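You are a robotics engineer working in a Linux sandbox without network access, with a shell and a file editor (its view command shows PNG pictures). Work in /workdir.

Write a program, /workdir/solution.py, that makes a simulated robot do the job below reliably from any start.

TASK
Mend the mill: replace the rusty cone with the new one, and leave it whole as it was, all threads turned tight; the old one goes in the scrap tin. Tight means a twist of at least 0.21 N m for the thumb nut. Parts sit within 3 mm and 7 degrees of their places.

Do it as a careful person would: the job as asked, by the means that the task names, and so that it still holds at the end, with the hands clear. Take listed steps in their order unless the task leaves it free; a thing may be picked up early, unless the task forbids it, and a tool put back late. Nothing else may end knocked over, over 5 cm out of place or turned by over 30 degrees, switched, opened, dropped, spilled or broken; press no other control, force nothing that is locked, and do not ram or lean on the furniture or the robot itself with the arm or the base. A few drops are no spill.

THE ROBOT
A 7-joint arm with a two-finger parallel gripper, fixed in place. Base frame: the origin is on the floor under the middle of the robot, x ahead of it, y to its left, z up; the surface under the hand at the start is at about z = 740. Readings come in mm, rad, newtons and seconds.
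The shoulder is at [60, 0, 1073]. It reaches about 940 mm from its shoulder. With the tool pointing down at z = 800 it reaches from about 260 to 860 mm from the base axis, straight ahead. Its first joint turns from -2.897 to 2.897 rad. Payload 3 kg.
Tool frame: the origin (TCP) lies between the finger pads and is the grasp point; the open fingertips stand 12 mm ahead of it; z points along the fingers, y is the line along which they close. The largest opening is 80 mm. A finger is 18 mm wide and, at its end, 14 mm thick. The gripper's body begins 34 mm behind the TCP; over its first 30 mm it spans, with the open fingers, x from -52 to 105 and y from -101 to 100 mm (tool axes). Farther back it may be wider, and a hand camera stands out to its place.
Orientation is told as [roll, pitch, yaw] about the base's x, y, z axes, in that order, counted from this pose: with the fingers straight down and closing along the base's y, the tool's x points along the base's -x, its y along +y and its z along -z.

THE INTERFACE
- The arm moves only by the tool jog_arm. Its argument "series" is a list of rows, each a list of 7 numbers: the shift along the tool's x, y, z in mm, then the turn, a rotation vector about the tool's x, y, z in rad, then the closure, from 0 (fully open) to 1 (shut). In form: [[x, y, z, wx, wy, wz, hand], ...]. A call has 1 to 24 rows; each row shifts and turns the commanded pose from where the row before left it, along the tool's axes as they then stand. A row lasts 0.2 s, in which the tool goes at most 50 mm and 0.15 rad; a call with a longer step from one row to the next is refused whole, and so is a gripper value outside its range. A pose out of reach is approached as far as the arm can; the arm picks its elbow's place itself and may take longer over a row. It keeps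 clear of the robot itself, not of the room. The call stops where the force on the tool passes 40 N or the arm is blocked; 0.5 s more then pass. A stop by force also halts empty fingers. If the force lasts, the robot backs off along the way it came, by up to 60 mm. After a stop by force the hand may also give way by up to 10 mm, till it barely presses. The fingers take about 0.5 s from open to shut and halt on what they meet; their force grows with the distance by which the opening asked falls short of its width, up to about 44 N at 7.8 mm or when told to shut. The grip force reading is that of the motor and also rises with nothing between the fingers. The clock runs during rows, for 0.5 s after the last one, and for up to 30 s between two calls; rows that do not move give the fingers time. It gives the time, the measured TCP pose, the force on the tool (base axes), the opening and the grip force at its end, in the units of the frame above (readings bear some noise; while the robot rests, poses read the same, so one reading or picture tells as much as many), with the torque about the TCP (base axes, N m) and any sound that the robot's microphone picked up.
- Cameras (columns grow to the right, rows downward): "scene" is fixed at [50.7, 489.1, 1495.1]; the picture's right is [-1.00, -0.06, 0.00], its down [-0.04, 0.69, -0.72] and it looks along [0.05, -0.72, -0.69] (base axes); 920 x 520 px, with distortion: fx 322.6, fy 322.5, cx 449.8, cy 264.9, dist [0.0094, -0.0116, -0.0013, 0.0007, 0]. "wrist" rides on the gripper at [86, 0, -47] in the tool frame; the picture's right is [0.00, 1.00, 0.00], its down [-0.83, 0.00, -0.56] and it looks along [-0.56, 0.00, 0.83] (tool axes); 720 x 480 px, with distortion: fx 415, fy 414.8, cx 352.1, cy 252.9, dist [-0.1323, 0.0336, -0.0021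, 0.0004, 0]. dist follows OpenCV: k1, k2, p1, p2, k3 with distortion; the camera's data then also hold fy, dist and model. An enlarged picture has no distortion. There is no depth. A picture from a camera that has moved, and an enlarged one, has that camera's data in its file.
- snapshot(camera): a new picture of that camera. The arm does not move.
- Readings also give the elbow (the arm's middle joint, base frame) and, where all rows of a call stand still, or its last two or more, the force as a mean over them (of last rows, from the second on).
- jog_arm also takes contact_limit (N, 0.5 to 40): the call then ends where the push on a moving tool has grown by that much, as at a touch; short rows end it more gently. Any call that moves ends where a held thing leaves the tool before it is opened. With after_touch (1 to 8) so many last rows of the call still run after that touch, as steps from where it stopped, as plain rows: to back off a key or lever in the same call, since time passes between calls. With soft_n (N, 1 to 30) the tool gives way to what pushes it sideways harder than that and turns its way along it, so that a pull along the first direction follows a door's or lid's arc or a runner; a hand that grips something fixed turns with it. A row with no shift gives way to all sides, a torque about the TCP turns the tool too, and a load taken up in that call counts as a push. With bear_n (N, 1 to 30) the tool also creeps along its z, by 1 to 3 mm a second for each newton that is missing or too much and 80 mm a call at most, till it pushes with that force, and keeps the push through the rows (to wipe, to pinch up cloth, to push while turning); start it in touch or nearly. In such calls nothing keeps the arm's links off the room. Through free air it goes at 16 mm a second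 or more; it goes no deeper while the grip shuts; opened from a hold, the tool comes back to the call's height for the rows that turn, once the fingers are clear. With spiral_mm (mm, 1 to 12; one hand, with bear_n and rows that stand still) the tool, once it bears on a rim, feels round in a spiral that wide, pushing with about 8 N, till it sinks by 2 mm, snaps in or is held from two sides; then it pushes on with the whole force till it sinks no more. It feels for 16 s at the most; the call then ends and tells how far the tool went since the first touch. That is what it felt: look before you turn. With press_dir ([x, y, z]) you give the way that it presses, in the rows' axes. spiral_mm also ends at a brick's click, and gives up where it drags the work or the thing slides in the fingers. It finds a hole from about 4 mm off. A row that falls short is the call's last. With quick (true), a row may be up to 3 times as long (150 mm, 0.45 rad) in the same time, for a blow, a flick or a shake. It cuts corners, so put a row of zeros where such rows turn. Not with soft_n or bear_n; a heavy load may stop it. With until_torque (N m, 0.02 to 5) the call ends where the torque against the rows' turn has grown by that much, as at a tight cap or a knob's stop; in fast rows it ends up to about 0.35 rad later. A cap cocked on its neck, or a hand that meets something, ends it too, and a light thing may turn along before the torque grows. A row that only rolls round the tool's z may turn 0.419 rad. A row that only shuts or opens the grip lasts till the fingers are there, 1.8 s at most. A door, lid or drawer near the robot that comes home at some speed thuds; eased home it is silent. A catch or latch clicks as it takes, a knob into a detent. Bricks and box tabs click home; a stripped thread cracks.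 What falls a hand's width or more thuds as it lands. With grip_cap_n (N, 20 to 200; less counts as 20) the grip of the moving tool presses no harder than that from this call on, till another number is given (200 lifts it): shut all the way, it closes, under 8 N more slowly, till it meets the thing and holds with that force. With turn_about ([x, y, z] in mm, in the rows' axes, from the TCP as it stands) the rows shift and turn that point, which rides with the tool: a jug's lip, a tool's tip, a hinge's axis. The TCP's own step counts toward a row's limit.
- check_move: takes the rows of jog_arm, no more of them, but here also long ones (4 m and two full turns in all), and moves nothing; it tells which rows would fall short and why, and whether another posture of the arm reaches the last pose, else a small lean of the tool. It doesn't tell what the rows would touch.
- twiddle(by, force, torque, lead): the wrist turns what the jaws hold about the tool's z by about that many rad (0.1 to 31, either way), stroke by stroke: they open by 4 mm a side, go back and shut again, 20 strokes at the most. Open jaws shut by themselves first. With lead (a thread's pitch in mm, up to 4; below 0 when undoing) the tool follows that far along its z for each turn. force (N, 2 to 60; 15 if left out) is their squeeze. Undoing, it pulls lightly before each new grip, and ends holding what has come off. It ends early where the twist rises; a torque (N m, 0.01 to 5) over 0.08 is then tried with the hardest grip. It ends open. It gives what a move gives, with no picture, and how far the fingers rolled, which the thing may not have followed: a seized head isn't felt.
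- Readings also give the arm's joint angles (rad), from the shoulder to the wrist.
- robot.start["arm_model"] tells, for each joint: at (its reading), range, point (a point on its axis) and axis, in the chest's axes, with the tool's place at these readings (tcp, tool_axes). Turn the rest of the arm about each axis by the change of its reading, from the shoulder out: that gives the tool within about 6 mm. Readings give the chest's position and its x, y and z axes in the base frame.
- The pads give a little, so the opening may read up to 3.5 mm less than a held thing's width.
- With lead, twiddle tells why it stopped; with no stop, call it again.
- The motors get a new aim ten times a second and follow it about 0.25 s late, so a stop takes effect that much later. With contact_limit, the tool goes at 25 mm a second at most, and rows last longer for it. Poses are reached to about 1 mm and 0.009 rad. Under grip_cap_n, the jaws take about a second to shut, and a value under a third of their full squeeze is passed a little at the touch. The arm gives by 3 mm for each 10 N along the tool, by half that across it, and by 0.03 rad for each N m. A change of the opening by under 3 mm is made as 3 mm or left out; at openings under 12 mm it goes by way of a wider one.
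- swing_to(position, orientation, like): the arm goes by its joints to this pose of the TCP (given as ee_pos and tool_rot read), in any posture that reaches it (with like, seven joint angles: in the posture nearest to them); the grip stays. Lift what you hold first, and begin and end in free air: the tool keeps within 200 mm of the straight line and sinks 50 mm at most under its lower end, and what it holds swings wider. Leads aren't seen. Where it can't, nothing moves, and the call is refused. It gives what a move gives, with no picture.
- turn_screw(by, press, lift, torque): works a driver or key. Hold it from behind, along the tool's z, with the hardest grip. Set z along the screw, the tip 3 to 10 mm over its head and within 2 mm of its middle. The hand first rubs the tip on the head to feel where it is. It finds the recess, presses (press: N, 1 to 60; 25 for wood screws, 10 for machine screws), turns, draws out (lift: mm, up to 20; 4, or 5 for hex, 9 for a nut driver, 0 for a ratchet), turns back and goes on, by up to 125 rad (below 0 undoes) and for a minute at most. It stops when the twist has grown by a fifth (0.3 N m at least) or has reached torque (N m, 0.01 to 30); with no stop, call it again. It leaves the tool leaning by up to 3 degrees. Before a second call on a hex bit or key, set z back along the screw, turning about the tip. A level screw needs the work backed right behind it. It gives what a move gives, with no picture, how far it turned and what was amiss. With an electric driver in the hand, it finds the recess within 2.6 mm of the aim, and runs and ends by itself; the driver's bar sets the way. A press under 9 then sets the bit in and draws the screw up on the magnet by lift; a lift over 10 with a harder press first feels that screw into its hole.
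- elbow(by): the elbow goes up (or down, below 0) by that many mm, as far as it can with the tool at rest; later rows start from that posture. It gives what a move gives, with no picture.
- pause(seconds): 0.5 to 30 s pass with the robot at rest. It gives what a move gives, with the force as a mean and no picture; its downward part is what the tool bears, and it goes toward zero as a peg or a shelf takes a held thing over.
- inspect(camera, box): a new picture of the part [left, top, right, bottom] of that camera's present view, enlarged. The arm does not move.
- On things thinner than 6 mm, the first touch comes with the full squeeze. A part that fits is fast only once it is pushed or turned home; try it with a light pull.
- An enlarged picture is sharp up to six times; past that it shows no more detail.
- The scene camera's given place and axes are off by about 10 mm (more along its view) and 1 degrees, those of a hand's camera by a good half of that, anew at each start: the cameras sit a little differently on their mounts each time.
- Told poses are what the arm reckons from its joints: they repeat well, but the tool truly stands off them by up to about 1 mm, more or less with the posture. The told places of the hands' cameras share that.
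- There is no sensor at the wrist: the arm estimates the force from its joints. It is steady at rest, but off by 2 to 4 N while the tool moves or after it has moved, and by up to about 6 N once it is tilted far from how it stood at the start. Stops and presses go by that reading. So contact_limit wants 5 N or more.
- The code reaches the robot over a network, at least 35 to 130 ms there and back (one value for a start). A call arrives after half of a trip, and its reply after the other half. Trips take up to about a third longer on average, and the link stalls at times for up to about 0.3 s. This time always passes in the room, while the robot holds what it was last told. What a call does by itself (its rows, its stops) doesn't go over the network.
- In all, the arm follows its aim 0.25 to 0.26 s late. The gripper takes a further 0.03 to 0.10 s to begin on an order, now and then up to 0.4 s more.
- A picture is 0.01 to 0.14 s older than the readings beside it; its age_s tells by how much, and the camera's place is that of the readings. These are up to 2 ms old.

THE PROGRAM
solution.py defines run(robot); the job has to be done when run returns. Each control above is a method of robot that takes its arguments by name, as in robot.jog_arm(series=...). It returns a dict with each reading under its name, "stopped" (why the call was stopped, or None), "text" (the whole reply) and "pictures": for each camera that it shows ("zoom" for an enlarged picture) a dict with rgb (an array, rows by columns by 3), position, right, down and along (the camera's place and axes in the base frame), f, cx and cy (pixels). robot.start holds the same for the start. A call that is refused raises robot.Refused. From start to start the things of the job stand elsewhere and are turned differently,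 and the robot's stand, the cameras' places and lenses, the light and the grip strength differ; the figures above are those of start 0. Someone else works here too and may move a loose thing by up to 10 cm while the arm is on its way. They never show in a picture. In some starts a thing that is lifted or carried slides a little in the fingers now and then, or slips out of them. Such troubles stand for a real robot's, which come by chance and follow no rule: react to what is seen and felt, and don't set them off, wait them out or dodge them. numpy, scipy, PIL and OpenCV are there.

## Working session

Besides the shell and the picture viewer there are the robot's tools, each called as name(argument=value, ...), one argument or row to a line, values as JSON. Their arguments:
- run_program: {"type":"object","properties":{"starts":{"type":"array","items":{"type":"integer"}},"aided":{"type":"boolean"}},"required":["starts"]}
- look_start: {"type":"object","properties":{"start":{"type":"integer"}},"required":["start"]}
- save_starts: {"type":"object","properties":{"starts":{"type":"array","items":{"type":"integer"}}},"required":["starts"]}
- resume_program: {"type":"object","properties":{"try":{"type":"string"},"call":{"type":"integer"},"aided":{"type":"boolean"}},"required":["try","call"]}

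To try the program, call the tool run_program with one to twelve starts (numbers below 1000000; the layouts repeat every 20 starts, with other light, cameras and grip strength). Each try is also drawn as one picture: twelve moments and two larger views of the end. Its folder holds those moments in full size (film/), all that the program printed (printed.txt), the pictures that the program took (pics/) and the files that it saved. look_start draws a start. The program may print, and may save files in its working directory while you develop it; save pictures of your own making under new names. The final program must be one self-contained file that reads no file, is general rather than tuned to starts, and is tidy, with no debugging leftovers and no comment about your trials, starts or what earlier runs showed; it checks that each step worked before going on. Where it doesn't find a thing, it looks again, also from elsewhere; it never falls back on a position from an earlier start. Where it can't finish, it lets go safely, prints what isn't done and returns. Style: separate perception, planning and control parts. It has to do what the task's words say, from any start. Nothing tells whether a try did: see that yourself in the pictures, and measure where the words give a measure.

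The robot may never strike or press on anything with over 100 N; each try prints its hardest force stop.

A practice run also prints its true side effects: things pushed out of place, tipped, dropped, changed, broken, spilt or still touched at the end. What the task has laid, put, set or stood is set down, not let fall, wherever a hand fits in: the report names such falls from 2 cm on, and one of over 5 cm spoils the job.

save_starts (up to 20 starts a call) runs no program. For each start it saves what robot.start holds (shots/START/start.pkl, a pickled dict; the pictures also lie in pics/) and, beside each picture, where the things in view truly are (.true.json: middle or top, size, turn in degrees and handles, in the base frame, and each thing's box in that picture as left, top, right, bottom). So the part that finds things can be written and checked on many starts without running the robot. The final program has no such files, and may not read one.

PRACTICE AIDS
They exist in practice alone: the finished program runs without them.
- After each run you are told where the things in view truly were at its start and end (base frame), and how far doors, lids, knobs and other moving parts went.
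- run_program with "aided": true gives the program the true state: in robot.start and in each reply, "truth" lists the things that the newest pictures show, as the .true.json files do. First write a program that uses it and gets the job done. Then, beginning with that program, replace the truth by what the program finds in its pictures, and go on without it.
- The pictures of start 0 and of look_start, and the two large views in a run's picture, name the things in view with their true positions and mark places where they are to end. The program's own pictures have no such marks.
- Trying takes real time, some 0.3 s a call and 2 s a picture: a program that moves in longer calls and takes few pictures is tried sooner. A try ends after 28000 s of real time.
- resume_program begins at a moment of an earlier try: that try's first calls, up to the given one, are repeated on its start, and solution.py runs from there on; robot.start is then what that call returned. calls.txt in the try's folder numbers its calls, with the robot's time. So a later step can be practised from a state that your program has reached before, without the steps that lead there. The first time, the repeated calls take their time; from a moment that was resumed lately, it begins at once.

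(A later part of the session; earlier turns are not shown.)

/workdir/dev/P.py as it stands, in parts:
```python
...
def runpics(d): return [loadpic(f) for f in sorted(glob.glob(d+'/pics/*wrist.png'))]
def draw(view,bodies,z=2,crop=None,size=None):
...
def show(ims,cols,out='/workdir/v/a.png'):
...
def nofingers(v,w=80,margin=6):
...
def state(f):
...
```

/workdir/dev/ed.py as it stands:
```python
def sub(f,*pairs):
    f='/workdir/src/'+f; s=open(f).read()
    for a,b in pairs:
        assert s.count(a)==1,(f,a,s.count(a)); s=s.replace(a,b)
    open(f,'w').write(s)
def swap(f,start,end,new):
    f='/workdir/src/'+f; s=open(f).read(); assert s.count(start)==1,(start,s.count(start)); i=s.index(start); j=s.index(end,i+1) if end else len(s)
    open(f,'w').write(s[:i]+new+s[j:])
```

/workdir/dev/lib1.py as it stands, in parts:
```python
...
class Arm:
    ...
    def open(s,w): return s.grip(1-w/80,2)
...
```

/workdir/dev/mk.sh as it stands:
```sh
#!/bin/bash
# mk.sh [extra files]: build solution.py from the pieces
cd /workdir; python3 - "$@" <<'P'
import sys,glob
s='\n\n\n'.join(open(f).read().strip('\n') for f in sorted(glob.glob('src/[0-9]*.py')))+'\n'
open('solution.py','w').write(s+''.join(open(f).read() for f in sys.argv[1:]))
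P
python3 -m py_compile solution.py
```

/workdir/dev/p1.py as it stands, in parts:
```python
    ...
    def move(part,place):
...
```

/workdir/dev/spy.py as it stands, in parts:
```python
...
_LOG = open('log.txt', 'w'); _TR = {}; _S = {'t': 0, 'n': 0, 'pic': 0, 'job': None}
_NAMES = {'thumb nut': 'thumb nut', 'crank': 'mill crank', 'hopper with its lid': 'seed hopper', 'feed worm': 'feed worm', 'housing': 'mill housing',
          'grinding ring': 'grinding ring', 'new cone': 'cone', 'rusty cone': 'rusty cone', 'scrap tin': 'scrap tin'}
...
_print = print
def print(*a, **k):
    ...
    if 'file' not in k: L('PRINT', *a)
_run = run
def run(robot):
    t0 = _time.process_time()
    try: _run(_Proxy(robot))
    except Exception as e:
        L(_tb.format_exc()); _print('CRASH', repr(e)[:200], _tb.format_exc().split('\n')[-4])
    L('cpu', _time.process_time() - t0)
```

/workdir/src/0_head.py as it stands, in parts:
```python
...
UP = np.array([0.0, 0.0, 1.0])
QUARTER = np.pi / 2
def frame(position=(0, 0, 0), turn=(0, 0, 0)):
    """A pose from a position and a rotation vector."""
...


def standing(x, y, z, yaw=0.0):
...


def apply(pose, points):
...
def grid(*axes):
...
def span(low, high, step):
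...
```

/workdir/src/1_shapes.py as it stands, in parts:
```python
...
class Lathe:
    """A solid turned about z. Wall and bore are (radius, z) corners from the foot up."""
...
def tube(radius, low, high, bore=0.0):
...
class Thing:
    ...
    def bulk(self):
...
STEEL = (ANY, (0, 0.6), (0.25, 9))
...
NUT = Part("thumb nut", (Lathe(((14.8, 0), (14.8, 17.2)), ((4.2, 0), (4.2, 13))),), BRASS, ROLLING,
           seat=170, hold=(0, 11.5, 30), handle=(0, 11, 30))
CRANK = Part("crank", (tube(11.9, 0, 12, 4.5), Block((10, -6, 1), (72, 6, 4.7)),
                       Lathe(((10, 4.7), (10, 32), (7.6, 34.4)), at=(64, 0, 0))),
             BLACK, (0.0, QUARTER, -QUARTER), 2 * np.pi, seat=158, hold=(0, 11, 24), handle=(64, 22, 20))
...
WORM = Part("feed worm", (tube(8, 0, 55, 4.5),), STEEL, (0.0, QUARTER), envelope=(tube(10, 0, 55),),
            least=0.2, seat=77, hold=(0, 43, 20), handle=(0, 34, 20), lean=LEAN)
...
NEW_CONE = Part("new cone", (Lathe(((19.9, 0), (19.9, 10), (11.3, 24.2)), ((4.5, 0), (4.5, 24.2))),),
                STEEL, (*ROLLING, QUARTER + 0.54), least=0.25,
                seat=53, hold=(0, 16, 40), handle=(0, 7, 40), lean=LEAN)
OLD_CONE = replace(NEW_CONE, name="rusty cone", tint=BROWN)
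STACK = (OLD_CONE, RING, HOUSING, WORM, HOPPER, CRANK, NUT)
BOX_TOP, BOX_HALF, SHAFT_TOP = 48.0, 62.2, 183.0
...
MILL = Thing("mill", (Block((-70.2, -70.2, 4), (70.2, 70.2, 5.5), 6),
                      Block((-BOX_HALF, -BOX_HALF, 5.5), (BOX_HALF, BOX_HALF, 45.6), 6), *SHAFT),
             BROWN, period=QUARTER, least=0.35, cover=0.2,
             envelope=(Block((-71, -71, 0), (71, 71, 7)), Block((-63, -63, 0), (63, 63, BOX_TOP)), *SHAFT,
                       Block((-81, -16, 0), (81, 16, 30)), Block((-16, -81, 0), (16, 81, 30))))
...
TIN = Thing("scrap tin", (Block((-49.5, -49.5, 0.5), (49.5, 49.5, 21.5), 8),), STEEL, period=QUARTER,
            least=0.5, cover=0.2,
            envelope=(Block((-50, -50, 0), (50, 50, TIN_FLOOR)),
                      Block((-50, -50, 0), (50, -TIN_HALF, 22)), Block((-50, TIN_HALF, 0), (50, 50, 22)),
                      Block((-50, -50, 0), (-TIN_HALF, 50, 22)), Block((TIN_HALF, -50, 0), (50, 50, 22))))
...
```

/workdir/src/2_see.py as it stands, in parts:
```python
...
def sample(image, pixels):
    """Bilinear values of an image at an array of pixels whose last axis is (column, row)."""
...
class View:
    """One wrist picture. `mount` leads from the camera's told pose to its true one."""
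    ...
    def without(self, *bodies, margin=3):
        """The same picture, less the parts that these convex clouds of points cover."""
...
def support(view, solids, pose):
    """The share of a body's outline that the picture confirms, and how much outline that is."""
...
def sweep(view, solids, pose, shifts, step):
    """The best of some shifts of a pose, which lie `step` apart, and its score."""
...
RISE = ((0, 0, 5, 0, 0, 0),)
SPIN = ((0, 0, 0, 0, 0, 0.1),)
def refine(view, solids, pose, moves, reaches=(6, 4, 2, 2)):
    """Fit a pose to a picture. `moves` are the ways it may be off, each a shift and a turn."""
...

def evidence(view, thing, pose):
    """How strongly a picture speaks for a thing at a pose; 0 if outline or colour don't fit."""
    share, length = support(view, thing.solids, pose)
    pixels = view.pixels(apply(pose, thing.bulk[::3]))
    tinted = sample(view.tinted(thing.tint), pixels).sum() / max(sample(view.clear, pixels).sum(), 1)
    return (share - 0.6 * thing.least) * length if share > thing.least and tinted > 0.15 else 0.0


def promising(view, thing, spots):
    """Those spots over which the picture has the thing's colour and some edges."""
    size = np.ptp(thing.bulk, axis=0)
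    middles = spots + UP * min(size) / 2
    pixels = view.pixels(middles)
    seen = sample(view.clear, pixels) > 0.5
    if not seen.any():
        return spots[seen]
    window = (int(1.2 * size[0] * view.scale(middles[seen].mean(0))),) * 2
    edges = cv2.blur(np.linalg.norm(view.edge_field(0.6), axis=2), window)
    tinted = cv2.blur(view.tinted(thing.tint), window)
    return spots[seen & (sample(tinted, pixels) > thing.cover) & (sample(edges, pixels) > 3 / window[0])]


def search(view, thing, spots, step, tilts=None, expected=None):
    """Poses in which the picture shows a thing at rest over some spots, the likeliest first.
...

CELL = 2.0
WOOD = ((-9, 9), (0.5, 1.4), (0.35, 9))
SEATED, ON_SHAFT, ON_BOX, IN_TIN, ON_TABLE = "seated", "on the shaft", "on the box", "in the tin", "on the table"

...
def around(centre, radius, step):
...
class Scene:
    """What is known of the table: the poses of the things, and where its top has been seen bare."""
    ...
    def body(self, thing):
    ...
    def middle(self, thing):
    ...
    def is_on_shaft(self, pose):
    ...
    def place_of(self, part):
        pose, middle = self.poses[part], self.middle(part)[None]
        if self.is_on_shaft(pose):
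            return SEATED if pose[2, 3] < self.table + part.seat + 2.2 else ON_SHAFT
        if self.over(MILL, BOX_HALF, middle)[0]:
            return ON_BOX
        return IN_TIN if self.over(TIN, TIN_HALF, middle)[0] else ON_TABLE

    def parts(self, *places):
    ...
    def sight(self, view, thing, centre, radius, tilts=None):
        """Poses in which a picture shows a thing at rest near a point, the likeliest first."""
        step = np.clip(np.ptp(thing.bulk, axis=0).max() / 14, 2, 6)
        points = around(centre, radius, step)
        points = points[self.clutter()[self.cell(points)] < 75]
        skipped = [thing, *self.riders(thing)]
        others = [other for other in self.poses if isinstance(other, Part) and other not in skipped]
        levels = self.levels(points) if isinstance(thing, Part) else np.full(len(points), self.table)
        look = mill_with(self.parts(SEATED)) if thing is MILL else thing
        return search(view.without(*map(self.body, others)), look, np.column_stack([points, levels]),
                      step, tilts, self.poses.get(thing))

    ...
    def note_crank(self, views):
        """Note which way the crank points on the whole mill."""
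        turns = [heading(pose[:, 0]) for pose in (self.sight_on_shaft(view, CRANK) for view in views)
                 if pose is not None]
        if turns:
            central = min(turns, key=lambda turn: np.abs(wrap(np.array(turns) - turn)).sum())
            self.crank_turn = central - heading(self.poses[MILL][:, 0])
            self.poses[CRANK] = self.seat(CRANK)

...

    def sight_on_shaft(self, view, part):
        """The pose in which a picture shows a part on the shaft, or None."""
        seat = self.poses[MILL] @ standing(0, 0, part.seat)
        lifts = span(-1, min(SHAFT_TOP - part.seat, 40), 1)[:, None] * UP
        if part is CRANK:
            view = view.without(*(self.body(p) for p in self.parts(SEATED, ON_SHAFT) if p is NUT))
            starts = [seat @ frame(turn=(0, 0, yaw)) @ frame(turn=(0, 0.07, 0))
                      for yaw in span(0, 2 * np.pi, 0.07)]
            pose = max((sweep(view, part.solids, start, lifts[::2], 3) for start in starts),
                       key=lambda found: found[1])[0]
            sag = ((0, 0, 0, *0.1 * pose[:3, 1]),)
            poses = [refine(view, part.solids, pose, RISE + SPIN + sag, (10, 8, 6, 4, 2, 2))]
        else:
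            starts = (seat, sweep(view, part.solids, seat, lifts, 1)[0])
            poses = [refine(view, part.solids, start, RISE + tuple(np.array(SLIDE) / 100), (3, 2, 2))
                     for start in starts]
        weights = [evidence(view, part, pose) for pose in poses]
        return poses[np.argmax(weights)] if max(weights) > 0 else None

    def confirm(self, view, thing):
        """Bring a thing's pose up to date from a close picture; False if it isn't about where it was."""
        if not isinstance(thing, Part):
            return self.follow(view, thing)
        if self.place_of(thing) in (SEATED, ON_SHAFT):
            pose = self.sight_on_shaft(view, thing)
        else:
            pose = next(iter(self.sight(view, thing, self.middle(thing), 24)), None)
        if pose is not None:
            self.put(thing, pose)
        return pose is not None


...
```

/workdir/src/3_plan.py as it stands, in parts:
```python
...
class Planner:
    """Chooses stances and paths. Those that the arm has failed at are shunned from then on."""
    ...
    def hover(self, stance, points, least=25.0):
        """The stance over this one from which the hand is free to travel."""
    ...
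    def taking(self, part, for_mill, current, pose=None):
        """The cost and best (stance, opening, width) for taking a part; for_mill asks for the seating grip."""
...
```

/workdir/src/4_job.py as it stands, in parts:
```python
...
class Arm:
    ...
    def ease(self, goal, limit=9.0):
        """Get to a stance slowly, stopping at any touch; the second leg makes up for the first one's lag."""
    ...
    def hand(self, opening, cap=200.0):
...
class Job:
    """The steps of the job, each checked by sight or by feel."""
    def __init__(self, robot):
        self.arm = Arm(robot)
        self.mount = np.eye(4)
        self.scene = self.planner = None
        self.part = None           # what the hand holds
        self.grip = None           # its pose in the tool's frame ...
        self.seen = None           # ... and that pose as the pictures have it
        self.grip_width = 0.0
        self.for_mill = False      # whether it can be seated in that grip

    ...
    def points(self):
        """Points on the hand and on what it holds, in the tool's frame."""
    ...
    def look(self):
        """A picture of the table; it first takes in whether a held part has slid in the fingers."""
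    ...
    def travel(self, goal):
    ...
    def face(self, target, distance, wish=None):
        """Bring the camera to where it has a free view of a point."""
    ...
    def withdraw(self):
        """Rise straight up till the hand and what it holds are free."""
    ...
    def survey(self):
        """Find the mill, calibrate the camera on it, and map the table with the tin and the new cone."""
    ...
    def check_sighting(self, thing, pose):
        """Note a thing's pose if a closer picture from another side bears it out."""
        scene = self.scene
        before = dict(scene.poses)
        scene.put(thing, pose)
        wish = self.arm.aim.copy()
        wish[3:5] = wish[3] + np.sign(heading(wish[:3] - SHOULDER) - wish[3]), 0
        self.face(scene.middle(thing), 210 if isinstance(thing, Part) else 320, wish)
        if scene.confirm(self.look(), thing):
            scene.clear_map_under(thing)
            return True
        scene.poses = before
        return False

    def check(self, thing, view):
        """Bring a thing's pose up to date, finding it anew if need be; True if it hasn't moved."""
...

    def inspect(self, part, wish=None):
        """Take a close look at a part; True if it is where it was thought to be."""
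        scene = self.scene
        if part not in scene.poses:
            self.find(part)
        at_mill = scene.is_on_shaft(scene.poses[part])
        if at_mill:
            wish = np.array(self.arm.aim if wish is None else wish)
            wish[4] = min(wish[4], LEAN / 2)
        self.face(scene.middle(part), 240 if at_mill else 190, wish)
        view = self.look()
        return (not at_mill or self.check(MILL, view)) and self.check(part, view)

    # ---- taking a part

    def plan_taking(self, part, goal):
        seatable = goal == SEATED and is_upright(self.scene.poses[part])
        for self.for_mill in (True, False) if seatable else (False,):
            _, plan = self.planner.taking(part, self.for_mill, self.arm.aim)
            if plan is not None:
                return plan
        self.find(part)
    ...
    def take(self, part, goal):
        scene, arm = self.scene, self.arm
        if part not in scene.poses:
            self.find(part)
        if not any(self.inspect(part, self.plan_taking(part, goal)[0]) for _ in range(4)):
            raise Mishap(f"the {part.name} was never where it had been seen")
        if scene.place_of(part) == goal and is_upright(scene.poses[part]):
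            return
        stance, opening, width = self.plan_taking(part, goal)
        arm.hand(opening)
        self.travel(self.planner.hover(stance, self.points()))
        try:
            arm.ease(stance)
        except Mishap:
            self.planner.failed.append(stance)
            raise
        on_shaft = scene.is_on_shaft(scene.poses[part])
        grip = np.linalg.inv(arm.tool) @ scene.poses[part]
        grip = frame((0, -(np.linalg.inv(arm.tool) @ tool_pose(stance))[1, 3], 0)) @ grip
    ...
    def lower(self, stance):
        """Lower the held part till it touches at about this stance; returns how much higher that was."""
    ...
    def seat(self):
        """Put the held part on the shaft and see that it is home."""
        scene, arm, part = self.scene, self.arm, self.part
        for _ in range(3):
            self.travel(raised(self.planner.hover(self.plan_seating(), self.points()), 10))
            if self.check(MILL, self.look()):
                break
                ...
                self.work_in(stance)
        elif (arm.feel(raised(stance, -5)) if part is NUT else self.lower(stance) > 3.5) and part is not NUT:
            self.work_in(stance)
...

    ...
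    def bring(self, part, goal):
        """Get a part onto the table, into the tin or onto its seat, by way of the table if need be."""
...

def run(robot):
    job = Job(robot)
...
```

View /workdir/v/a.png

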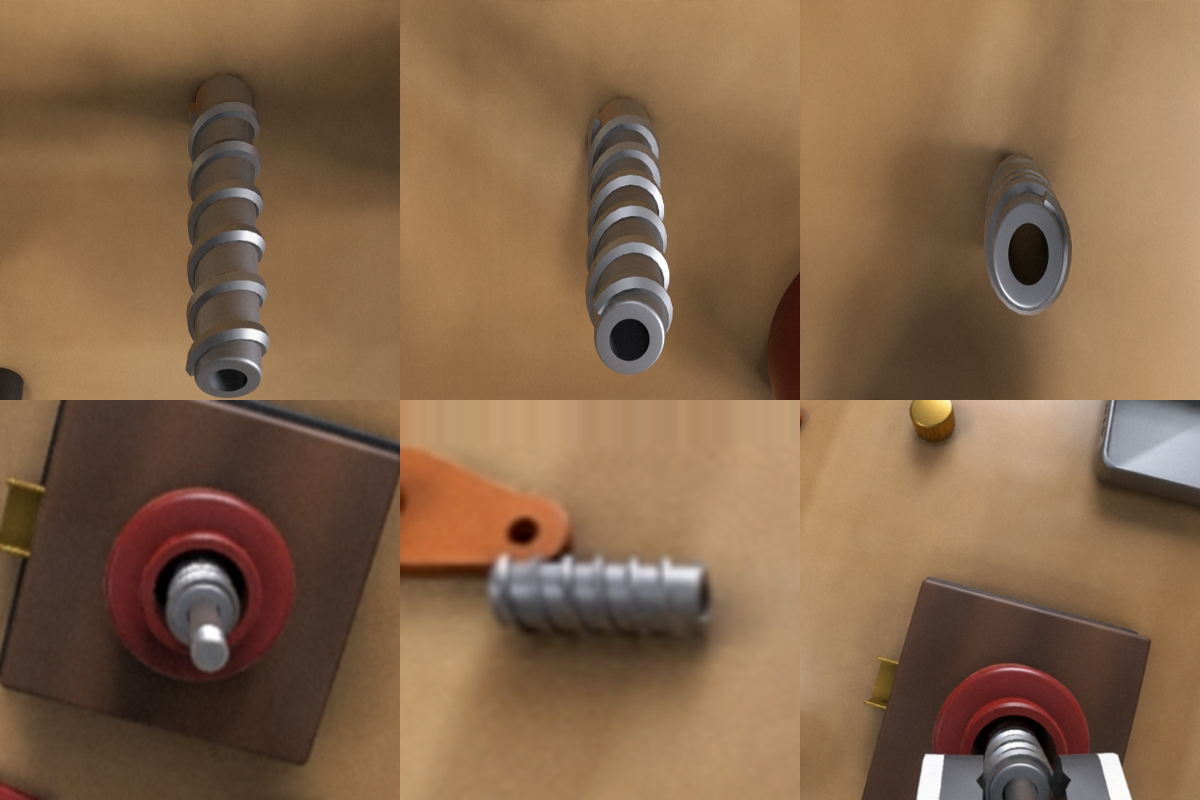

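```bash
cd /workdir/dev; python3 - <<'E'
from ed import *
swap('2_see.py','def evidence(','def promising','''def evidence(view, thing, pose):
    """How strongly a picture speaks for a thing at a pose; 0 if outline or colour don't fit."""
    share, length = support(view, thing.solids, pose)
    if share < thing.least:
        return 0.0
    pixels = view.pixels(apply(pose, thing.bulk[::3]))
    hull = cv2.convexHull(pixels.astype(np.float32))[:, 0]
    rim = np.linspace(hull, np.roll(hull, 1, 0), 5).reshape(-1, 2) - hull.mean(0)
    outside = hull.mean(0) + rim * (1.25 + 4 / np.linalg.norm(rim, axis=1, keepdims=True))
    tinted = view.tinted(thing.tint)
    within, beside = (sample(tinted, p).sum() / max(sample(view.clear, p).sum(), 1) for p in (pixels, outside))
    return (share - 0.6 * thing.least) * length * (1.1 - beside) ** 2 if within > 0.15 else 0.0


''')
sub('2_see.py',
("        others = [other for other in self.poses if isinstance(other, Part) and other not in skipped]\n",
"""        others = [other for other in self.poses
                  if other not in skipped and (isinstance(other, Part) or other.tint is thing.tint is STEEL)]
"""))
swap('2_see.py','    def sight_on_shaft(','    def confirm(','''    def sight_crank(self, view):
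        """The pose in which a picture shows the crank on its seat, where it may sag, or None."""
        view = view.without(*(self.body(part) for part in self.parts(SEATED, ON_SHAFT) if part is NUT))
        starts = [self.seat(CRANK) @ frame(turn=(0, 0, yaw)) @ frame(turn=(0, sag, 0))
                  for yaw in span(0, 2 * np.pi, 0.07) for sag in (0, 0.12)]
        pose, _ = max((sweep(view, CRANK.solids, start, np.zeros((1, 3)), 3) for start in starts),
                      key=lambda found: found[1])
        pose = refine(view, CRANK.solids, pose, SPIN + ((0, 0, 0, *0.1 * pose[:3, 1]),), (10, 8, 6, 4, 2, 2))
        return pose if evidence(view, CRANK, pose) else None

    def sight_on_shaft(self, view, part):
        """The pose in which a picture shows a part on the shaft, or None. In doubt it counts as seated."""
        if part is CRANK:
            return self.sight_crank(view)
        seat = self.seat(part)
        lifts = span(4, min(SHAFT_TOP - part.seat, 36), 1)[:, None] * UP
        starts = (seat, sweep(view, part.solids, seat, lifts, 1)[0])
        low, high = (refine(view, part.solids, start, RISE, (3, 2, 2)) for start in starts)
        pose = high if support(view, part.solids, high)[0] > support(view, part.solids, low)[0] + 0.15 else low
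        if pose[2, 3] < seat[2, 3] + SEAT_PLAY:
            return seat if evidence(view, part, pose) else None
        return pose if evidence(view, part, pose) else None

''')
sub('2_see.py',("self.table + part.seat + 2.2 else","self.table + part.seat + SEAT_PLAY else"),
("CELL = 2.0\n","CELL = 2.0\nSEAT_PLAY = 2.5\n"),
("(self.sight_on_shaft(view, CRANK) for view in views)\n                 if pose is not None]","map(self.sight_crank, views) if pose is not None]"))
sub('4_job.py',
("        if scene.confirm(self.look(), thing):\n","        if scene.confirm(self.look(), thing) and np.linalg.norm(scene.middle(thing) - thing.middle(pose)) < 8:\n"))
swap('4_job.py','    def inspect(','    # ---- taking','''    def inspect(self, part, wish=None):
        """Take a close look at a part; True if it is where it was thought to be.

        The height of a part on the shaft shows only from the side; one that is known to be home isn't doubted."""
        scene = self.scene
        at_mill = scene.is_on_shaft(scene.poses[part])
        trusted = at_mill and part in self.home
        if at_mill and not trusted:
            wish = (self.arm.aim if wish is None else wish) * [1, 1, 1, 1, 0, 0]
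        self.face(scene.middle(part), 230 if at_mill else 190, wish)
        view = self.look()
        return (not at_mill or self.check(MILL, view)) and (trusted or self.check(part, view))

''')
sub('4_job.py',
("        self.part = None           # what","        self.home = set(STACK) - {CRANK}       # parts that are known to be on their seats\n        self.part = None           # what"),
("        arm.hand(opening)\n","        self.home.discard(part)\n        arm.hand(opening)\n"),
("self.lower(stance) > 3.5) and","self.lower(stance) > 7) and"))
swap('4_job.py','def run(robot)',None,'''STEPS = (*((part, ON_TABLE) for part in STACK[:0:-1]), (OLD_CONE, IN_TIN),
         *((part, SEATED) for part in (NEW_CONE, *STACK[1:])))


def run(robot):
    job = Job(robot)
    job.survey()
    for part, goal in STEPS:
        job.bring(part, goal)
    print("done")
''')
s=open('spy.py').read()
s=s.replace("_run = run\n","""_RESUME = None
def _load(s):
    global STEPS
    f, step, n = _RESUME; _S['n'] = n
    poses, corner, bare, ct, mount = _pk.loads(f); names = {t.name: t for t in (*STACK, NEW_CONE, TIN, MILL)}
    sc = Scene(poses['mill']); sc.corner = corner; axes = [span(st, st + 1280, CELL) for st in corner]; sc.cells = grid(*axes, [sc.table]).reshape(len(axes[0]), -1, 3)
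    sc.poses = {names[k]: p for k, p in poses.items()}; sc.bare = np.unpackbits(bare)[:sc.bare.size].reshape(sc.bare.shape); sc.crank_turn = ct
    s.scene = sc; s.planner = Planner(sc); s.mount[:] = mount; s.home &= set(sc.parts(SEATED)); STEPS = STEPS[step:]
_run = run
""").replace("    t0 = _time.process_time()\n","    t0 = _time.process_time()\n    if _RESUME: Job.survey = _load\n")
open('spy.py','w').write(s)
open('res.py','w').write('''import sys,zlib,base64,re
run,step=sys.argv[1],int(sys.argv[2])
import glob,os
sys.path.insert(0,'/workdir/dev')
lines=[l for l in open(glob.glob(f'/workdir/runs/{run}*')[0]+'/log.txt') if '== bring' in l]
l=lines[step] ; n=int(re.search(r'#(\\d+)',l).group(1)); first=int(sys.argv[3]) if len(sys.argv)>3 else 0
d=glob.glob(f'/workdir/runs/{run}*')[0]
b=base64.b64encode(zlib.compress(open(f'{d}/state{n}.pkl','rb').read())).decode()
open('/workdir/dev/resume.py','w').write(f"\\nimport zlib,base64\\n_RESUME=(zlib.decompress(base64.b64decode('{b}')),{step+first},{n})\\n")
print(l.strip()); print(os.path.basename(d),n); print(open(d+'/calls.txt').read().split('\\n')[n-1])
''')
E
python3 res.py 024 3; ./mk.sh dev/spy.py dev/resume.py
python3 - <<'E'
from P import *
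sc,mount=state('../runs/024_start0/state101.pkl'); pics=runpics('../runs/024_start0'); sc.poses.pop(WORM)
v=nofingers(View(pics[24],mount),14); t=time.time()
for p in sc.sight(v,WORM,(600,250),260)[:6]: print(WORM.middle(p),round(evidence(v,WORM,p),1),round(support(v,WORM.solids,p)[0],2),p[2,2].round(1))
print(time.time()-t)
E
```

```text
351.8 #101 == bring feed worm on the table
024_start0 101
101 351.8 s snapshot
[477.55 370.08 750.01] 29.6 0.43 0.0
[477.65 369.55 750.01] 28.0 0.41 0.0
[483.13 361.6  750.01] 25.7 0.45 0.0
[483.01 361.65 750.01] 23.5 0.45 0.0
[479.6  364.43 750.01] 19.7 0.36 0.0
[479.59 364.36 750.01] 19.0 0.36 0.0
2.843984365463257
```

```bash
cd /workdir/dev; python3 - <<'E'
from ed import *
sub('2_see.py',("* length * (1.1 - beside) ** 2 if within","* length * within * (1.1 - beside) ** 2 if within"))
E
./mk.sh dev/spy.py dev/resume.py
```

```text
(no output)
```

resume_program(
  try="024_start0",
  call=101,
  aided=true,
)

```text
start 0: the program ran to its end; ended at 1023 s after 334 calls; force stops 0; side effects: none; picture: runs/025_start0/film.png
truly, at the start (base frame, mm): cone middle [734.0, 110.0, 752.0], turned 167.0 degrees; mill housing middle [660.0, 225.0, 814.0], turned -90.0 degrees; seed hopper middle [660.0, 225.0, 852.0], turned -90.0 degrees; hopper lid middle [660.0, 225.0, 886.0], turned -90.0 degrees; mill crank middle [660.0, 194.0, 915.0], turned -90.0 degrees; thumb nut middle [660.0, 225.0, 919.0], turned -90.0 degrees; scrap tin top [727.0, 442.0, 744.0], turned -88.0 degrees; pin cap middle [570.0, -153.0, 748.0], turned -90.0 degrees; red slider middle [605.0, 85.0, 753.0], turned -100.0 degrees; swivel cover middle [571.0, -220.0, 752.0], turned -90.0 degrees; pin cap middle [640.0, -153.0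, 748.0], turned -90.0 degrees; yellow slider middle [555.0, -295.0, 753.0], turned -90.0 degrees; pin cap middle [710.0, -153.0, 748.0], turned -90.0 degrees
truly, at the end (base frame, mm): mill housing middle [661.0, 225.0, 814.0], turned -90.0 degrees; seed hopper middle [661.0, 226.0, 852.0], turned -90.0 degrees; hopper lid middle [661.0, 226.0, 886.0], turned -90.0 degrees; mill crank middle [658.0, 195.0, 915.0], turned -95.0 degrees; thumb nut middle [661.0, 225.0, 919.0], turned 54.0 degrees; rusty cone middle [728.0, 443.0, 756.0], turned 132.0 degrees; scrap tin top [727.0, 443.0, 744.0], turned -88.0 degrees; poppy mill middle [656.0, 225.0, 832.0], turned -90.0 degrees; red slider middle [605.0, 85.0, 753.0], turned -100.0 degrees; scrap tin middle [727.0, 443.0, 751.0], turned -88.0 degrees; mill leaflet middle [916.0, 90.0, 873.0], turned -97.0 degrees; swivel cover middle [425.0, 385.0, 752.0], turned -92.0 degrees
Trying again: the hand has no room to take the feed worm.
done
```

```bash
cd /workdir; grep -v '     \. ' runs/025_start0/log.txt | grep -v "== bring" | cut -c8-175 | sed 's/with its lid//' | head -120
```

```text
#101 == take feed worm on the table
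#104   confirm mill True pic 1 [660.5 224.8 740. ] sup 0.70 -0.2 
#111   held feed worm pic 2 moved [ 0.5 -0.2  0.9] sup 0.38 err [ 0.   1.4 -0.6] tilt 0/0 yaw -90.0/-0 | nominal err [ 0.4  0.6 -0.3] 
#113 == set_down on the table
#117   held feed worm pic 3 moved [0.9 0.  1.6] sup 0.43 err [-1.3  2.9 -0.5] tilt 0/0 yaw -75.0/14 | nominal err [0.2 0.6 0.4] 
#124   confirm feed worm True pic 4 [480.8 303.7 740. ] sup 0.47 on the table err [ 0.8 -0.3  0.5] tilt 0/0 yaw -75.0/15
#124 == take housing on the table
#128   confirm mill True pic 5 [660.7 224.6 740. ] sup 0.77 -0.2 
#135   held housing pic 6 moved [-0.   0.4 -0.1] sup 0.86 err [ 0.9 -0.2  0. ] tilt 0/0 yaw -90.0/-0 | nominal err [ 0.5 -0.3  0. ] 
#137 == set_down on the table
#141   held housing pic 7 moved [-0.1  0.1 -0.2] sup 0.86 err [ 0.6 -0.5  0.1] tilt 0/0 yaw -90.0/-0 | nominal err [ 0.  -0.5  0. ] 
#148   confirm housing True pic 8 [600.  -33.5 740. ] sup 0.78 on the table err [ 1.  -0.5  0. ] tilt 0/0 yaw -90.0/-0
#148 == take grinding ring on the table
#151   confirm mill True pic 9 [660.6 224.8 740. ] sup 0.76 -0.2 
#158   held grinding ring pic 10 moved [0.  0.6 0.1] sup 0.83 err [ 1.2 -1.  -0.1] tilt 0/0 yaw -90.0/-0 | nominal err [ 0.7 -1.4 -0.1] 
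#160 == set_down on the table
#164   held grinding ring pic 11 moved [ 0.1 -0.1  0.2] sup 0.89 err [ 0.6 -0.8 -0.4] tilt 0/0 yaw -90.0/-0 | nominal err [ 0.4 -1.2 -0.3] 
#171   confirm grinding ring True pic 12 [481.3  26.2 740. ] sup 0.90 on the table err [0.3 0.2 0. ] tilt 0/0 yaw -90.0/-0
#171 == take rusty cone in the tin
#174   confirm mill True pic 13 [660.6 224.6 740. ] sup 0.73 -0.2 
#183   held rusty cone pic 14 moved [0.1 0.2 0.2] sup 0.57 err [ 0.2 -0.3 -0.1] tilt 3/0 yaw -92.0/-0 | nominal err [ 0.1 -0.6 -0. ] 
#185 == set_down in the tin
#192   held rusty cone pic 15 moved [ 0.2 -0.2  0.4] sup 0.62 err [ 0.5 -0.5 -0.2] tilt 2/0 yaw 133.0/-135 | nominal err [-0.2 -0.3  0.1] 
#192   confirm scrap tin True pic 15 [727.2 442.8 740. ] sup 0.91 92.2 err [ 0.2  0.8 -7. ] tilt 0/0 yaw -88.0/92
#195   held rusty cone pic 16 moved [ 0.  -0.1  0. ] sup 0.62 err [-0.3 -0.3  0. ] tilt 8/8 yaw 132.0/-135 | nominal err [-0.6 -0.1  0.1] 
#202   confirm rusty cone True pic 17 [729.1 442.4 744. ] sup 0.72 in the tin err [ 1.1 -0.6  0. ] tilt 0/0 yaw 132.0/-135
#202 == take new cone seated
#210   confirm new cone True pic 18 [734.8 109.3 740. ] sup 0.38 on the table err [ 0.8 -0.7  0. ] tilt 0/0 yaw 167.0/0
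#217   held new cone pic 19 moved [-0.1  0.6 -0.3] sup 0.30 err [ 0.4 -0.4  1.2] tilt 0/0 yaw 167.0/0 | nominal err [0.  0.1 1.1] 
#218 == seat
#222   held new cone pic 20 moved [ 0.1 -0.1  0.2] sup 0.47 err [ 0.8 -0.5  1. ] tilt 0/0 yaw -164.0/30 | nominal err [ 0.3 -0.5  1. ] 
#222   confirm mill True pic 20 [660.8 224.7 740. ] sup 0.85 -0.1 
#232   confirm mill True pic 21 [661.4 225.4 740. ] sup 0.70 -0.2 
#232   confirm new cone True pic 21 [661.4 225.4 793. ] sup 0.36 seated err [ 0.4 -0.6  0. ] tilt 0/0 yaw -164.0/-0
#232 == take grinding ring seated
#236   confirm grinding ring True pic 22 [481.2  26.1 740. ] sup 0.91 on the table err [0.2 0.1 0. ] tilt 0/0 yaw -90.0/-0
#243   held grinding ring pic 23 moved [-0.3  0.6 -0.5] sup 0.86 err [ 1.5 -0.8  0.2] tilt 0/0 yaw -91.0/-0 | nominal err [ 0.7 -0.7  0. ] 
#244 == seat
#248   held grinding ring pic 24 moved [ 0.  -0.1  0. ] sup 0.84 err [ 0.5 -0.4  0.7] tilt 0/0 yaw -91.0/-0 | nominal err [-0.2 -0.3  0.5] 
#248   confirm mill True pic 24 [660.9 224.6 740. ] sup 0.82 -0.2 
#260   confirm mill True pic 25 [661.3 225.5 740. ] sup 0.74 -0.2 
#260   confirm grinding ring True pic 25 [661.3 225.5 793. ] sup 0.69 seated err [ 0.3 -0.5  0. ] tilt 0/0 yaw -91.0/-0
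#260 == take housing seated
#264   confirm housing True pic 26 [600.2 -33.4 740. ] sup 0.77 on the table err [ 1.2 -0.4  0. ] tilt 0/0 yaw -90.0/-0
#271   held housing pic 27 moved [-0.1  0.8 -0.2] sup 0.85 err [ 1.4 -0.5  0.2] tilt 0/0 yaw -90.0/-0 | nominal err [ 0.6 -0.7  0.1] 
#272 == seat
#276   held housing pic 28 moved [-0.1 -0.4 -0.2] sup 0.89 err [ 0.8 -0.5  0.3] tilt 0/0 yaw -90.0/-0 | nominal err [ 0.3 -0.4  0.2] 
#276   confirm mill True pic 28 [660.9 223.8 740. ] sup 0.81 -0.1 
#288   confirm mill True pic 29 [661.3 225.3 740. ] sup 0.75 -0.2 
#288   confirm housing True pic 29 [661.3 225.3 788. ] sup 0.68 seated err [0.3 0.3 0. ] tilt 0/0 yaw -90.0/-0
#288 == take feed worm seated
#292   confirm feed worm True pic 30 [477.8 306.8 740. ] sup 0.40 on the table err [-2.2  2.8  0.5] tilt 0/0 yaw -75.0/15
#299   held feed worm pic 31 moved [0.1 0.5 0.2] sup 0.37 err [-2.1  4.2 -0.7] tilt 0/0 yaw -75.0/15 | nominal err [-2.4  3.8 -0.7] 
#300 == seat
#304   held feed worm pic 32 moved [-0.4  0.7 -0.7] sup 0.36 err [-0.4  3.9 -0.7] tilt 0/0 yaw -90.0/-0 | nominal err [-1.7  4.2 -0.9] 
#304   confirm mill True pic 32 [661.5 224.2 740. ] sup 0.79 0.1 
#308 == work_in [661.5 224.2 959.   -1.3   0.7  -0. ]
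#316   confirm mill True pic 33 [661.4 225.1 740. ] sup 0.70 -0.2 
#316   confirm feed worm False pic 33 [661.4 225.1 817. ] sup 0.16 seated err [ 1.4  0.1 -0.5] tilt 0/0 yaw -90.0/-0
#316 == find feed worm
#322   confirm feed worm False pic 35 [712.9 214.9 798. ] sup 0.01 on the box err [ 53.3 -37.6 -47. ] tilt 0/90 yaw -90.0/1
#326   confirm feed worm True pic 36 [852.4 253.2 750. ] sup 0.31 on the table err [187.2   1.2 -95. ] tilt 0/90 yaw -90.0/-11
#326 == take feed worm seated
#326 == find feed worm
#335   confirm feed worm True pic 38 [866.2  38.4 750. ] sup 0.21 on the table err [ 180.8 -176.1  -95. ] tilt 0/90 yaw -90.0/-113
#338   confirm feed worm True pic 39 [826.3  51.2 750. ] sup 0.29 on the table err [ 170.9 -146.7  -95. ] tilt 0/90 yaw -90.0/170 OLD
#341   confirm feed worm True pic 40 [661.4 225.1 817. ] sup 0.21 seated err [ 1.4  0.1 -0.5] tilt 0/0 yaw -90.0/-0
#341 PRINT Trying again: the hand has no room to take the feed worm.
#341 == recover
#343 == take feed worm seated
#346   confirm mill True pic 41 [660.6 225.2 740. ] sup 0.64 -0.3 
#346   confirm feed worm True pic 41 [660.6 225.2 817. ] sup 0.27 seated err [ 0.6  0.2 -0.5] tilt 0/0 yaw -90.0/-0
#346 == take hopper  seated
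#349   confirm hopper  True pic 42 [500.  144.4 740. ] sup 0.66 on the table err [-0.  -0.6  0. ] tilt 0/0 yaw -89.0/-0
#356   held hopper  pic 43 moved [-0.5  0.4 -0.9] sup 0.67 err [-0.6 -0.5  0.3] tilt 0/0 yaw -90.0/-0 | nominal err [ 0.2 -1.1 -0.1] 
#357 == seat
#361   held hopper  pic 44 moved [-0.  -0.3 -0.1] sup 0.74 err [-0.1 -0.3  0.6] tilt 0/0 yaw -90.0/-0 | nominal err [ 0.5 -1.1  0.2] 
#361   confirm mill True pic 44 [661.4 225.8 740. ] sup 0.88 -0.2 
#373   confirm mill True pic 45 [661.  225.1 740. ] sup 0.73 -0.2 
#373   confirm hopper  True pic 45 [661.  225.1 824. ] sup 0.63 seated err [-0.  -0.9  0. ] tilt 0/0 yaw -90.0/-0
#373 == take crank seated
#377   confirm crank True pic 46 [701.4  -3.7 740. ] sup 0.66 on the table err [0.7 0.3 0. ] tilt 0/0 yaw -91.0/-91
#384   held crank pic 47 NONE | nominal err [ 0.8 -0.4  0.2] 
#385 == seat
#389   held crank pic 48 NONE | nominal err [0.8 0.2 0.4] 
#389   confirm mill True pic 48 [661.3 225.5 740. ] sup 0.71 -0.1 
#400   confirm mill True pic 49 [661.5 225.8 740. ] sup 0.69 -0.2 
#400   confirm crank True pic 49 [661.5 225.8 898. ] sup 0.60 seated err [ 0.4  0.3 -0.3] tilt 8/6 yaw -91.0/-92
#400 == take thumb nut seated
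#403   confirm thumb nut True pic 50 [561.  405.3 740. ] sup 0.79 on the table err [1.  0.3 0. ] tilt 0/0 yaw 130.0/41
#410   held thumb nut pic 51 moved [-0.3  0.2 -0.6] sup 0.73 err [1.4 0.4 0.7] tilt 0/0 yaw 130.0/41 | nominal err [1.1 0.3 0.1] 
#411 == seat
#415   held thumb nut pic 52 moved [-0.2  0.1 -0.4] sup 0.65 err [ 1.4 -0.3  0.4] tilt 0/0 yaw 88.0/-0 | nominal err [ 0.9 -0.  -0.6] 
#415   confirm mill True pic 52 [661.4 225.7 740. ] sup 0.63 -0.3 
#419 == work_in [661.6 225.4 930.3  -1.1  -0.    0. ]
#421 == tighten
#435   confirm mill True pic 53 [661.5 225.8 740. ] sup 0.76 -0.2 
#435   confirm thumb nut True pic 53 [661.5 225.8 910. ] sup 0.75 seated err [0.5 0.8 0. ] tilt 0/0 yaw 54.0/-0
#435 PRINT done
#435 cpu 52.459510105999996
```

```bash
cd /workdir; f(){ awk -v a=$1 -v b=$2 '{n=substr($2,2)+0} n>=a&&n<=b' runs/025_start0/log.txt | grep '     \. ' | sed "s/      \. jog_arm//; s/'contact_limit'/cl/; s/the commanded pose.*//" | cut -c1-210; echo; }; f 223 229; f 249 256; f 305 312; f 390 397;  f 416 431
```

```text
 547.9 #224 2  [660.7, 220.9, 952.7] [0.0, 0.736, -1.567] F [-0.3, -2.8, -1.3] w 38.4 g 26.4   
 549.2 #225 4 {cl: 9.0} [660.8, 222.3, 944.8] [0.0, 0.735, -1.578] F [0.3, -0.7, -0.8] w 38.4 g 26.3   
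 551.8 #226 10 {cl: 6.0} [661.0, 222.8, 933.6] [0.0, 0.737, -1.578] F [-0.1, -1.1, -1.8] w 38.4 g 26.2   
 557.0 #227 23 {cl: 8.0} [661.0, 223.9, 827.8] [0.0, 0.735, -1.578] F [0.4, -2.3, 0.8] w 38.4 g 25.7   
 558.2 #228 2 {'grip_cap_n': 200.0} [661.0, 223.9, 827.9] [0.0, 0.735, -1.576] F [0.3, -1.8, 2.2] w 52.5 g 0.1   
 562.0 #229 16 {cl: 14.0} [661.2, 224.0, 901.2] [0.0, 0.735, -1.576] F [1.4, -1.1, -1.0] w 52.5 g 0.0   

 586.3 #250 2  [663.4, 221.8, 970.5] [-0.002, 0.735, -1.05] F [0.0, -0.8, -3.1] w 53.1 g 26.8   
 587.7 #251 4 {cl: 9.0} [663.1, 222.2, 955.9] [-0.002, 0.735, -1.05] F [-0.8, -1.8, -1.6] w 53.1 g 26.0   
 589.0 #252 4 {cl: 9.0} [662.0, 222.6, 949.3] [0.01, 0.732, -1.052] F [-1.1, -2.3, -2.8] w 53.1 g 26.3   
 591.5 #253 10 {cl: 6.0} [661.9, 222.6, 938.1] [0.01, 0.732, -1.052] F [-2.1, -0.7, -2.7] w 53.1 g 26.8   
 596.5 #254 22 {cl: 8.0} [662.2, 223.7, 836.9] [0.009, 0.732, -1.052] F [0.2, -2.6, -2.3] w 53.1 g 26.4   
 599.3 #255 13 {cl: 6.0} [661.9, 223.4, 827.8] [0.009, 0.732, -1.054] F [-1.5, -1.6, -0.2] w 53.1 g 26.5 stopped in row 11: the force on the tool changed by as much as was asked; 
 600.4 #256 2 {'grip_cap_n': 200.0} [661.9, 223.4, 827.8] [0.009, 0.731, -1.052] F [-1.6, -1.4, -0.2] w 67.2 g 0.1   

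 669.8 #306 2  [662.4, 221.7, 980.0] [-0.002, 0.735, -1.3] F [-1.8, -2.0, -0.5] w 19.2 g 26.8   
 671.2 #307 4 {cl: 9.0} [661.8, 223.1, 972.2] [0.0, 0.735, -1.308] F [-0.6, -2.0, -0.3] w 19.2 g 26.5   
 673.2 #308 10 {cl: 6.0} [662.2, 222.8, 967.7] [-0.002, 0.726, -1.309] F [-0.5, -2.7, 0.7] w 19.2 g 26.3 stopped in row 8: the force on the tool changed by as much as was asked; 
 685.8 #309 3 {'bear_n': 8, 'spiral_mm': 5, 'press_dir': [-0.6638836103928721, 0.0014956708276542274, 0.7478344167130185]} [660.2, 228.0, 887.7] [0.002, 0.735, -1.307] F [0.0, -1.7, 0.7] w 19.2 g 26.0   
 687.3 #310 5 {cl: 8.0} [660.1, 227.9, 870.6] [0.0, 0.726, -1.309] F [-0.7, -0.8, -0.1] w 19.2 g 26.3   
 690.1 #311 13 {cl: 6.0} [659.9, 227.7, 861.7] [0.0, 0.726, -1.307] F [-0.5, -2.0, 0.3] w 19.2 g 26.3 stopped in row 11: the force on the tool changed by as much as was asked; 
 691.3 #312 2 {'grip_cap_n': 200.0} [659.9, 227.7, 861.7] [0.0, 0.726, -1.307] F [-0.3, -1.9, -0.3] w 33.3 g 0.0   

 804.4 #391 2  [661.8, 226.5, 947.5] [-0.002, 0.001, -1.372] F [-0.5, -1.6, 0.6] w 22.7 g 26.7   
 805.8 #392 4 {cl: 9.0} [661.1, 226.6, 941.3] [-0.003, 0.0, -1.372] F [0.0, -1.0, -1.9] w 22.7 g 26.2   
 808.3 #393 10 {cl: 6.0} [661.2, 226.1, 930.7] [-0.003, 0.0, -1.372] F [-0.7, -2.6, -1.2] w 22.7 g 25.7   
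 809.5 #394 3 {cl: 8.0} [661.0, 225.9, 921.4] [-0.003, 0.0, -1.372] F [-0.8, -2.1, -0.4] w 22.7 g 26.2   
 812.4 #395 13 {cl: 6.0} [660.9, 225.9, 912.3] [-0.003, 0.0, -1.372] F [-0.1, -1.7, 0.7] w 22.7 g 26.7 stopped in row 12: the force on the tool changed by as much as was asked; 
 813.5 #396 2 {'grip_cap_n': 200.0} [660.9, 225.9, 912.3] [-0.003, 0.0, -1.372] F [0.2, -1.5, 0.3] w 36.8 g 0.0   
 815.7 #397 8 {cl: 14.0} [661.3, 226.5, 947.1] [-0.002, 0.0, -1.372] F [0.9, -3.4, -2.0] w 36.8 g 0.0   

 838.0 #417 2  [660.4, 224.7, 950.0] [0.012, -0.004, -1.051] F [-1.2, -1.5, -1.5] w 29.4 g 26.5   
 839.3 #418 4 {cl: 9.0} [662.0, 225.1, 941.6] [0.003, 0.0, -1.051] F [-0.9, -1.0, -1.8] w 29.4 g 26.3   
 841.6 #419 8 {cl: 6.0} [662.0, 225.1, 936.1] [0.003, 0.0, -1.051] F [-0.3, -2.4, -0.8] w 29.4 g 26.3 stopped in row 8: the force on the tool changed by as much as was asked; 
 846.6 #420 3 {'bear_n': 8, 'spiral_mm': 5, 'press_dir': [1.2268096925858612e-16, -0.0029999955000020243, 0.999995500003375]} [661.2, 224.8, 932.1] [-0.002, 0.003, -1.051] F [0.1, -1.9, 0.5] w 29.4 g 26.3 stopp
 847.9 #421 6 {cl: 6.0} [661.2, 224.8, 932.1] [-0.002, 0.003, -1.051] F [0.6, -1.7, 0.6] w 29.4 g 26.5 stopped in row 4: the force on the tool changed by as much as was asked; 
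 849.0 #422 2 {'grip_cap_n': 200.0} [661.2, 224.8, 932.1] [-0.002, 0.003, -1.051] F [0.5, -1.7, 0.2] w 41.6 g 0.1   
 850.0 #423 2 {cl: 9.0} [661.6, 225.9, 930.4] [0.007, 0.0, -1.051] F [-0.6, -2.0, 0.0] w 41.6 g 0.0   
 913.9 #424      . twiddle 0 {'by': 31, 'lead': 1.25, 'force': 20, 'torque': 0.35} [661.1, 225.8, 928.2] [-0.007, 0.0, -1.934] F [-1.8, -0.1, -0.6] w 45.8 g 0.0  16.581 
 914.8 #425 2 {'grip_cap_n': 200.0} [661.1, 225.8, 928.2] [-0.007, 0.0, -1.934] F [-1.9, -0.1, -0.6] w 41.6 g 0.2   
 915.8 #426 2 {cl: 9.0} [660.9, 225.7, 928.2] [0.0, 0.004, -1.934] F [-1.6, -0.8, -0.9] w 41.6 g 0.1   
 978.6 #427      . twiddle 0 {'by': 31, 'lead': 1.25, 'force': 20, 'torque': 0.35} [660.8, 225.3, 924.8] [0.0, -0.003, -1.948] F [-0.8, -1.1, -1.2] w 45.8 g 0.0  15.708 
 979.5 #428 2 {'grip_cap_n': 200.0} [660.8, 225.3, 924.8] [0.0, -0.003, -1.948] F [-0.8, -1.1, -1.2] w 41.6 g 0.1   
 980.5 #429 2 {cl: 9.0} [660.8, 225.3, 924.8] [0.0, -0.003, -1.948] F [-0.8, -1.1, -1.1] w 41.6 g 0.1   
1017.8 #430      . twiddle 0 {'by': 31, 'lead': 1.25, 'force': 20, 'torque': 0.35} [660.8, 225.5, 923.5] [0.0, -0.004, -1.414] F [0.3, -2.1, -0.5] w 45.8 g 0.1 the twist at the wrist rose to the torque asked fo
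1018.9 #431 2 {'grip_cap_n': 200.0} [660.8, 225.5, 923.5] [0.0, -0.004, -1.414] F [0.1, -1.9, -0.4] w 59.8 g 0.1   
```

```bash
cd /workdir/dev; cat > w1.py <<'E'
from P import *
sc,mount=state('../runs/024_start0/state101.pkl'); p25=runpics('../runs/025_start0'); p24=runpics('../runs/024_start0'); print(len(p25))
off=len(p25)-54
V=lambda p,w=38:nofingers(View(p,mount),w)
up=[V(p25[off+4],33),V(p25[off+30],70),V(p25[off+3],19)][:2]
models={'core':(tube(8,0,55,4.5),),'core+10':(tube(8,48,55,4.5),tube(10,4,48)),'9':(tube(8,50,55,4.5),tube(9.2,0,50)),'top':(tube(8,52.5,55,4.5),)}
for name,so in models.items():
    W=replace(WORM,solids=so,least=0.15); out=[]
    for v in up:
        for step in (4,2):
            pts=around((483,300),24,step); f=search(v,W,np.column_stack([pts,np.full(len(pts),740.)]),step,(0.0,))
            out.append('%s %.2f'%((f[0][:2,3]-[480,304]).round(1),support(v,so,f[0])[0]) if f else '-')
    for i in (1,33,40,41): out.append('%.2f'%support(V(p25[off+i]),so,sc.seat(WORM))[0])
    v=V(p24[24],14); pts=around((477,370),24,2); f=search(v,W,np.column_stack([pts,np.full(len(pts),740.)]),2,(QUARTER,))
    out.append('%s %.2f'%(W.middle(f[0])[:2].round(1),support(v,so,f[0])[0]))
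    print(name,*out,sep=' | ')
W=models['core+10']; show([draw(v,[(W,standing(480.3,303.8,740))],4,25,(500,500)) for v in up]+[draw(V(p25[off+33]),[(W,sc.seat(WORM))],4,25,(500,500))],3)
E
python3 w1.py
```

```text
54
core | [ 0.8 -0.3] 0.48 | [ 0.8 -0.3] 0.47 | [-0.1 -0.7] 0.55 | [ 1.  -0.2] 0.52 | 0.21 | 0.20 | 0.25 | 0.26 | [476.8 371.7] 0.47
core+10 | [ 0.8 -0.4] 0.78 | [ 0.8 -0.3] 0.78 | [ 1.  -0.2] 0.77 | [ 1.  -0.2] 0.77 | 0.52 | 0.38 | 0.41 | 0.44 | [477.9 367.5] 0.33
9 | [-0.3 -0.7] 0.59 | [ 0.9 -0.2] 0.66 | [-0.  -0.2] 0.62 | [0.8 0. ] 0.69 | 0.41 | 0.34 | 0.32 | 0.33 | [477.5 370.1] 0.36
top | [ 0.8 -0.2] 0.78 | [ 0.8 -0.3] 0.77 | [ 1.  -0.1] 0.77 | [ 1.  -0.1] 0.77 | 0.34 | 0.30 | 0.31 | 0.31 | [473.  377.3] 0.50
```

View /workdir/v/a.png

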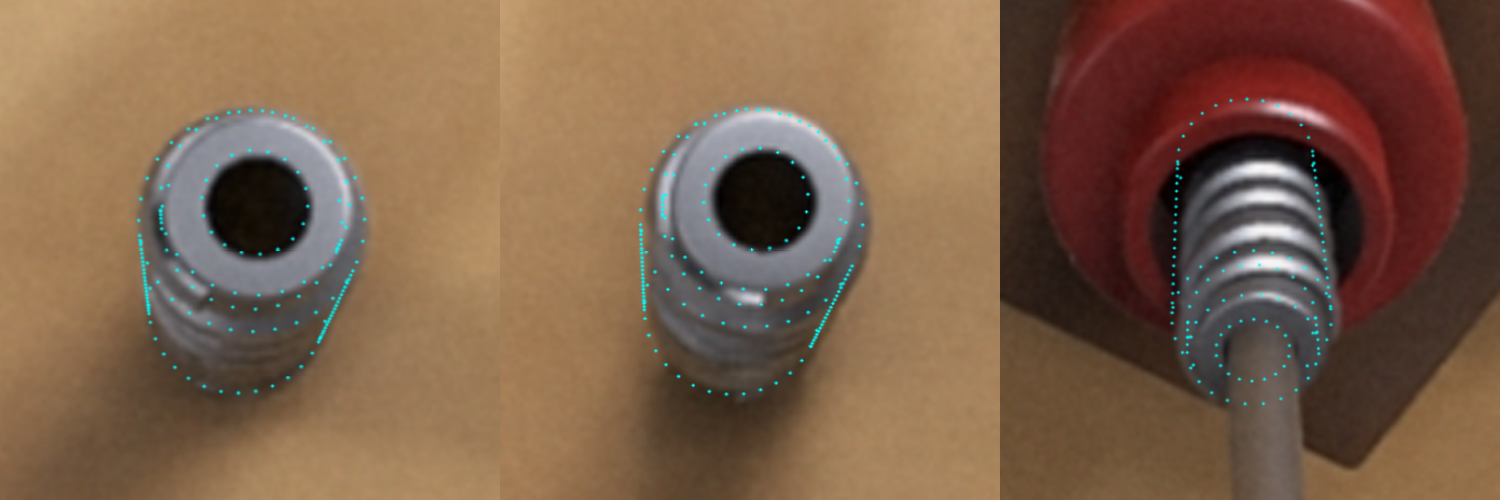

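```bash
cd /workdir/dev; python3 - <<'E'
s=open('w1.py').read()
s=s.replace("models={","models={'A':(tube(8,0,55,4.5),tube(10,46,48)),'B':(tube(8,0,55,4.5),*(tube(10,z,z+2) for z in range(6,50,8))),'C':(tube(8,0,55,4.5),tube(10,36,48)),'D':(Lathe(((8,0),(8,55)),((4.5,0),(4.5,55))),Lathe(((8.2,4),(10,48)))),").replace("for name,so in models.items():","for name,so in list(models.items())[:4]:")
exec(s[:s.index("W=models")])
E
python3 res.py 025 10 3
cat > x1.py <<'E'

def _run(robot):
    job = Job(robot); job.survey(); arm, sc = job.arm, job.scene
    _, (st, op, w) = job.planner.taking(CRANK, False, arm.aim)
    arm.hand(op); job.travel(job.planner.hover(st, job.points())); arm.ease(st); arm.hand(0, 30)
    arm.move(st + [0, 0, 0, 0.45, 0, 0], until_torque=0.15); _print(arm.stopped, arm.stance[3] - st[3]); arm.hand(op); job.withdraw(); job.inspect(CRANK); _print(_TR['mill crank'])
    job.bring(NUT, SEATED); _print(_TR['mill crank'], _TR['thumb nut'])
E
./mk.sh dev/spy.py dev/resume.py dev/x1.py
```

```text
54
A | [ 0.7 -0.2] 0.62 | [ 0.7 -0.2] 0.62 | [ 1.  -0.1] 0.65 | [ 1.  -0.1] 0.65 | 0.35 | 0.32 | 0.28 | 0.30 | [478.3 367.7] 0.32
817.7 #400 == bring thumb nut seated
025_start0 400
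400 817.7 s snapshotTraceback (most recent call last):
  File "<stdin>", line 3, in <module>
  File "<string>", line 15, in <module>
IndexError: list index out of range
```

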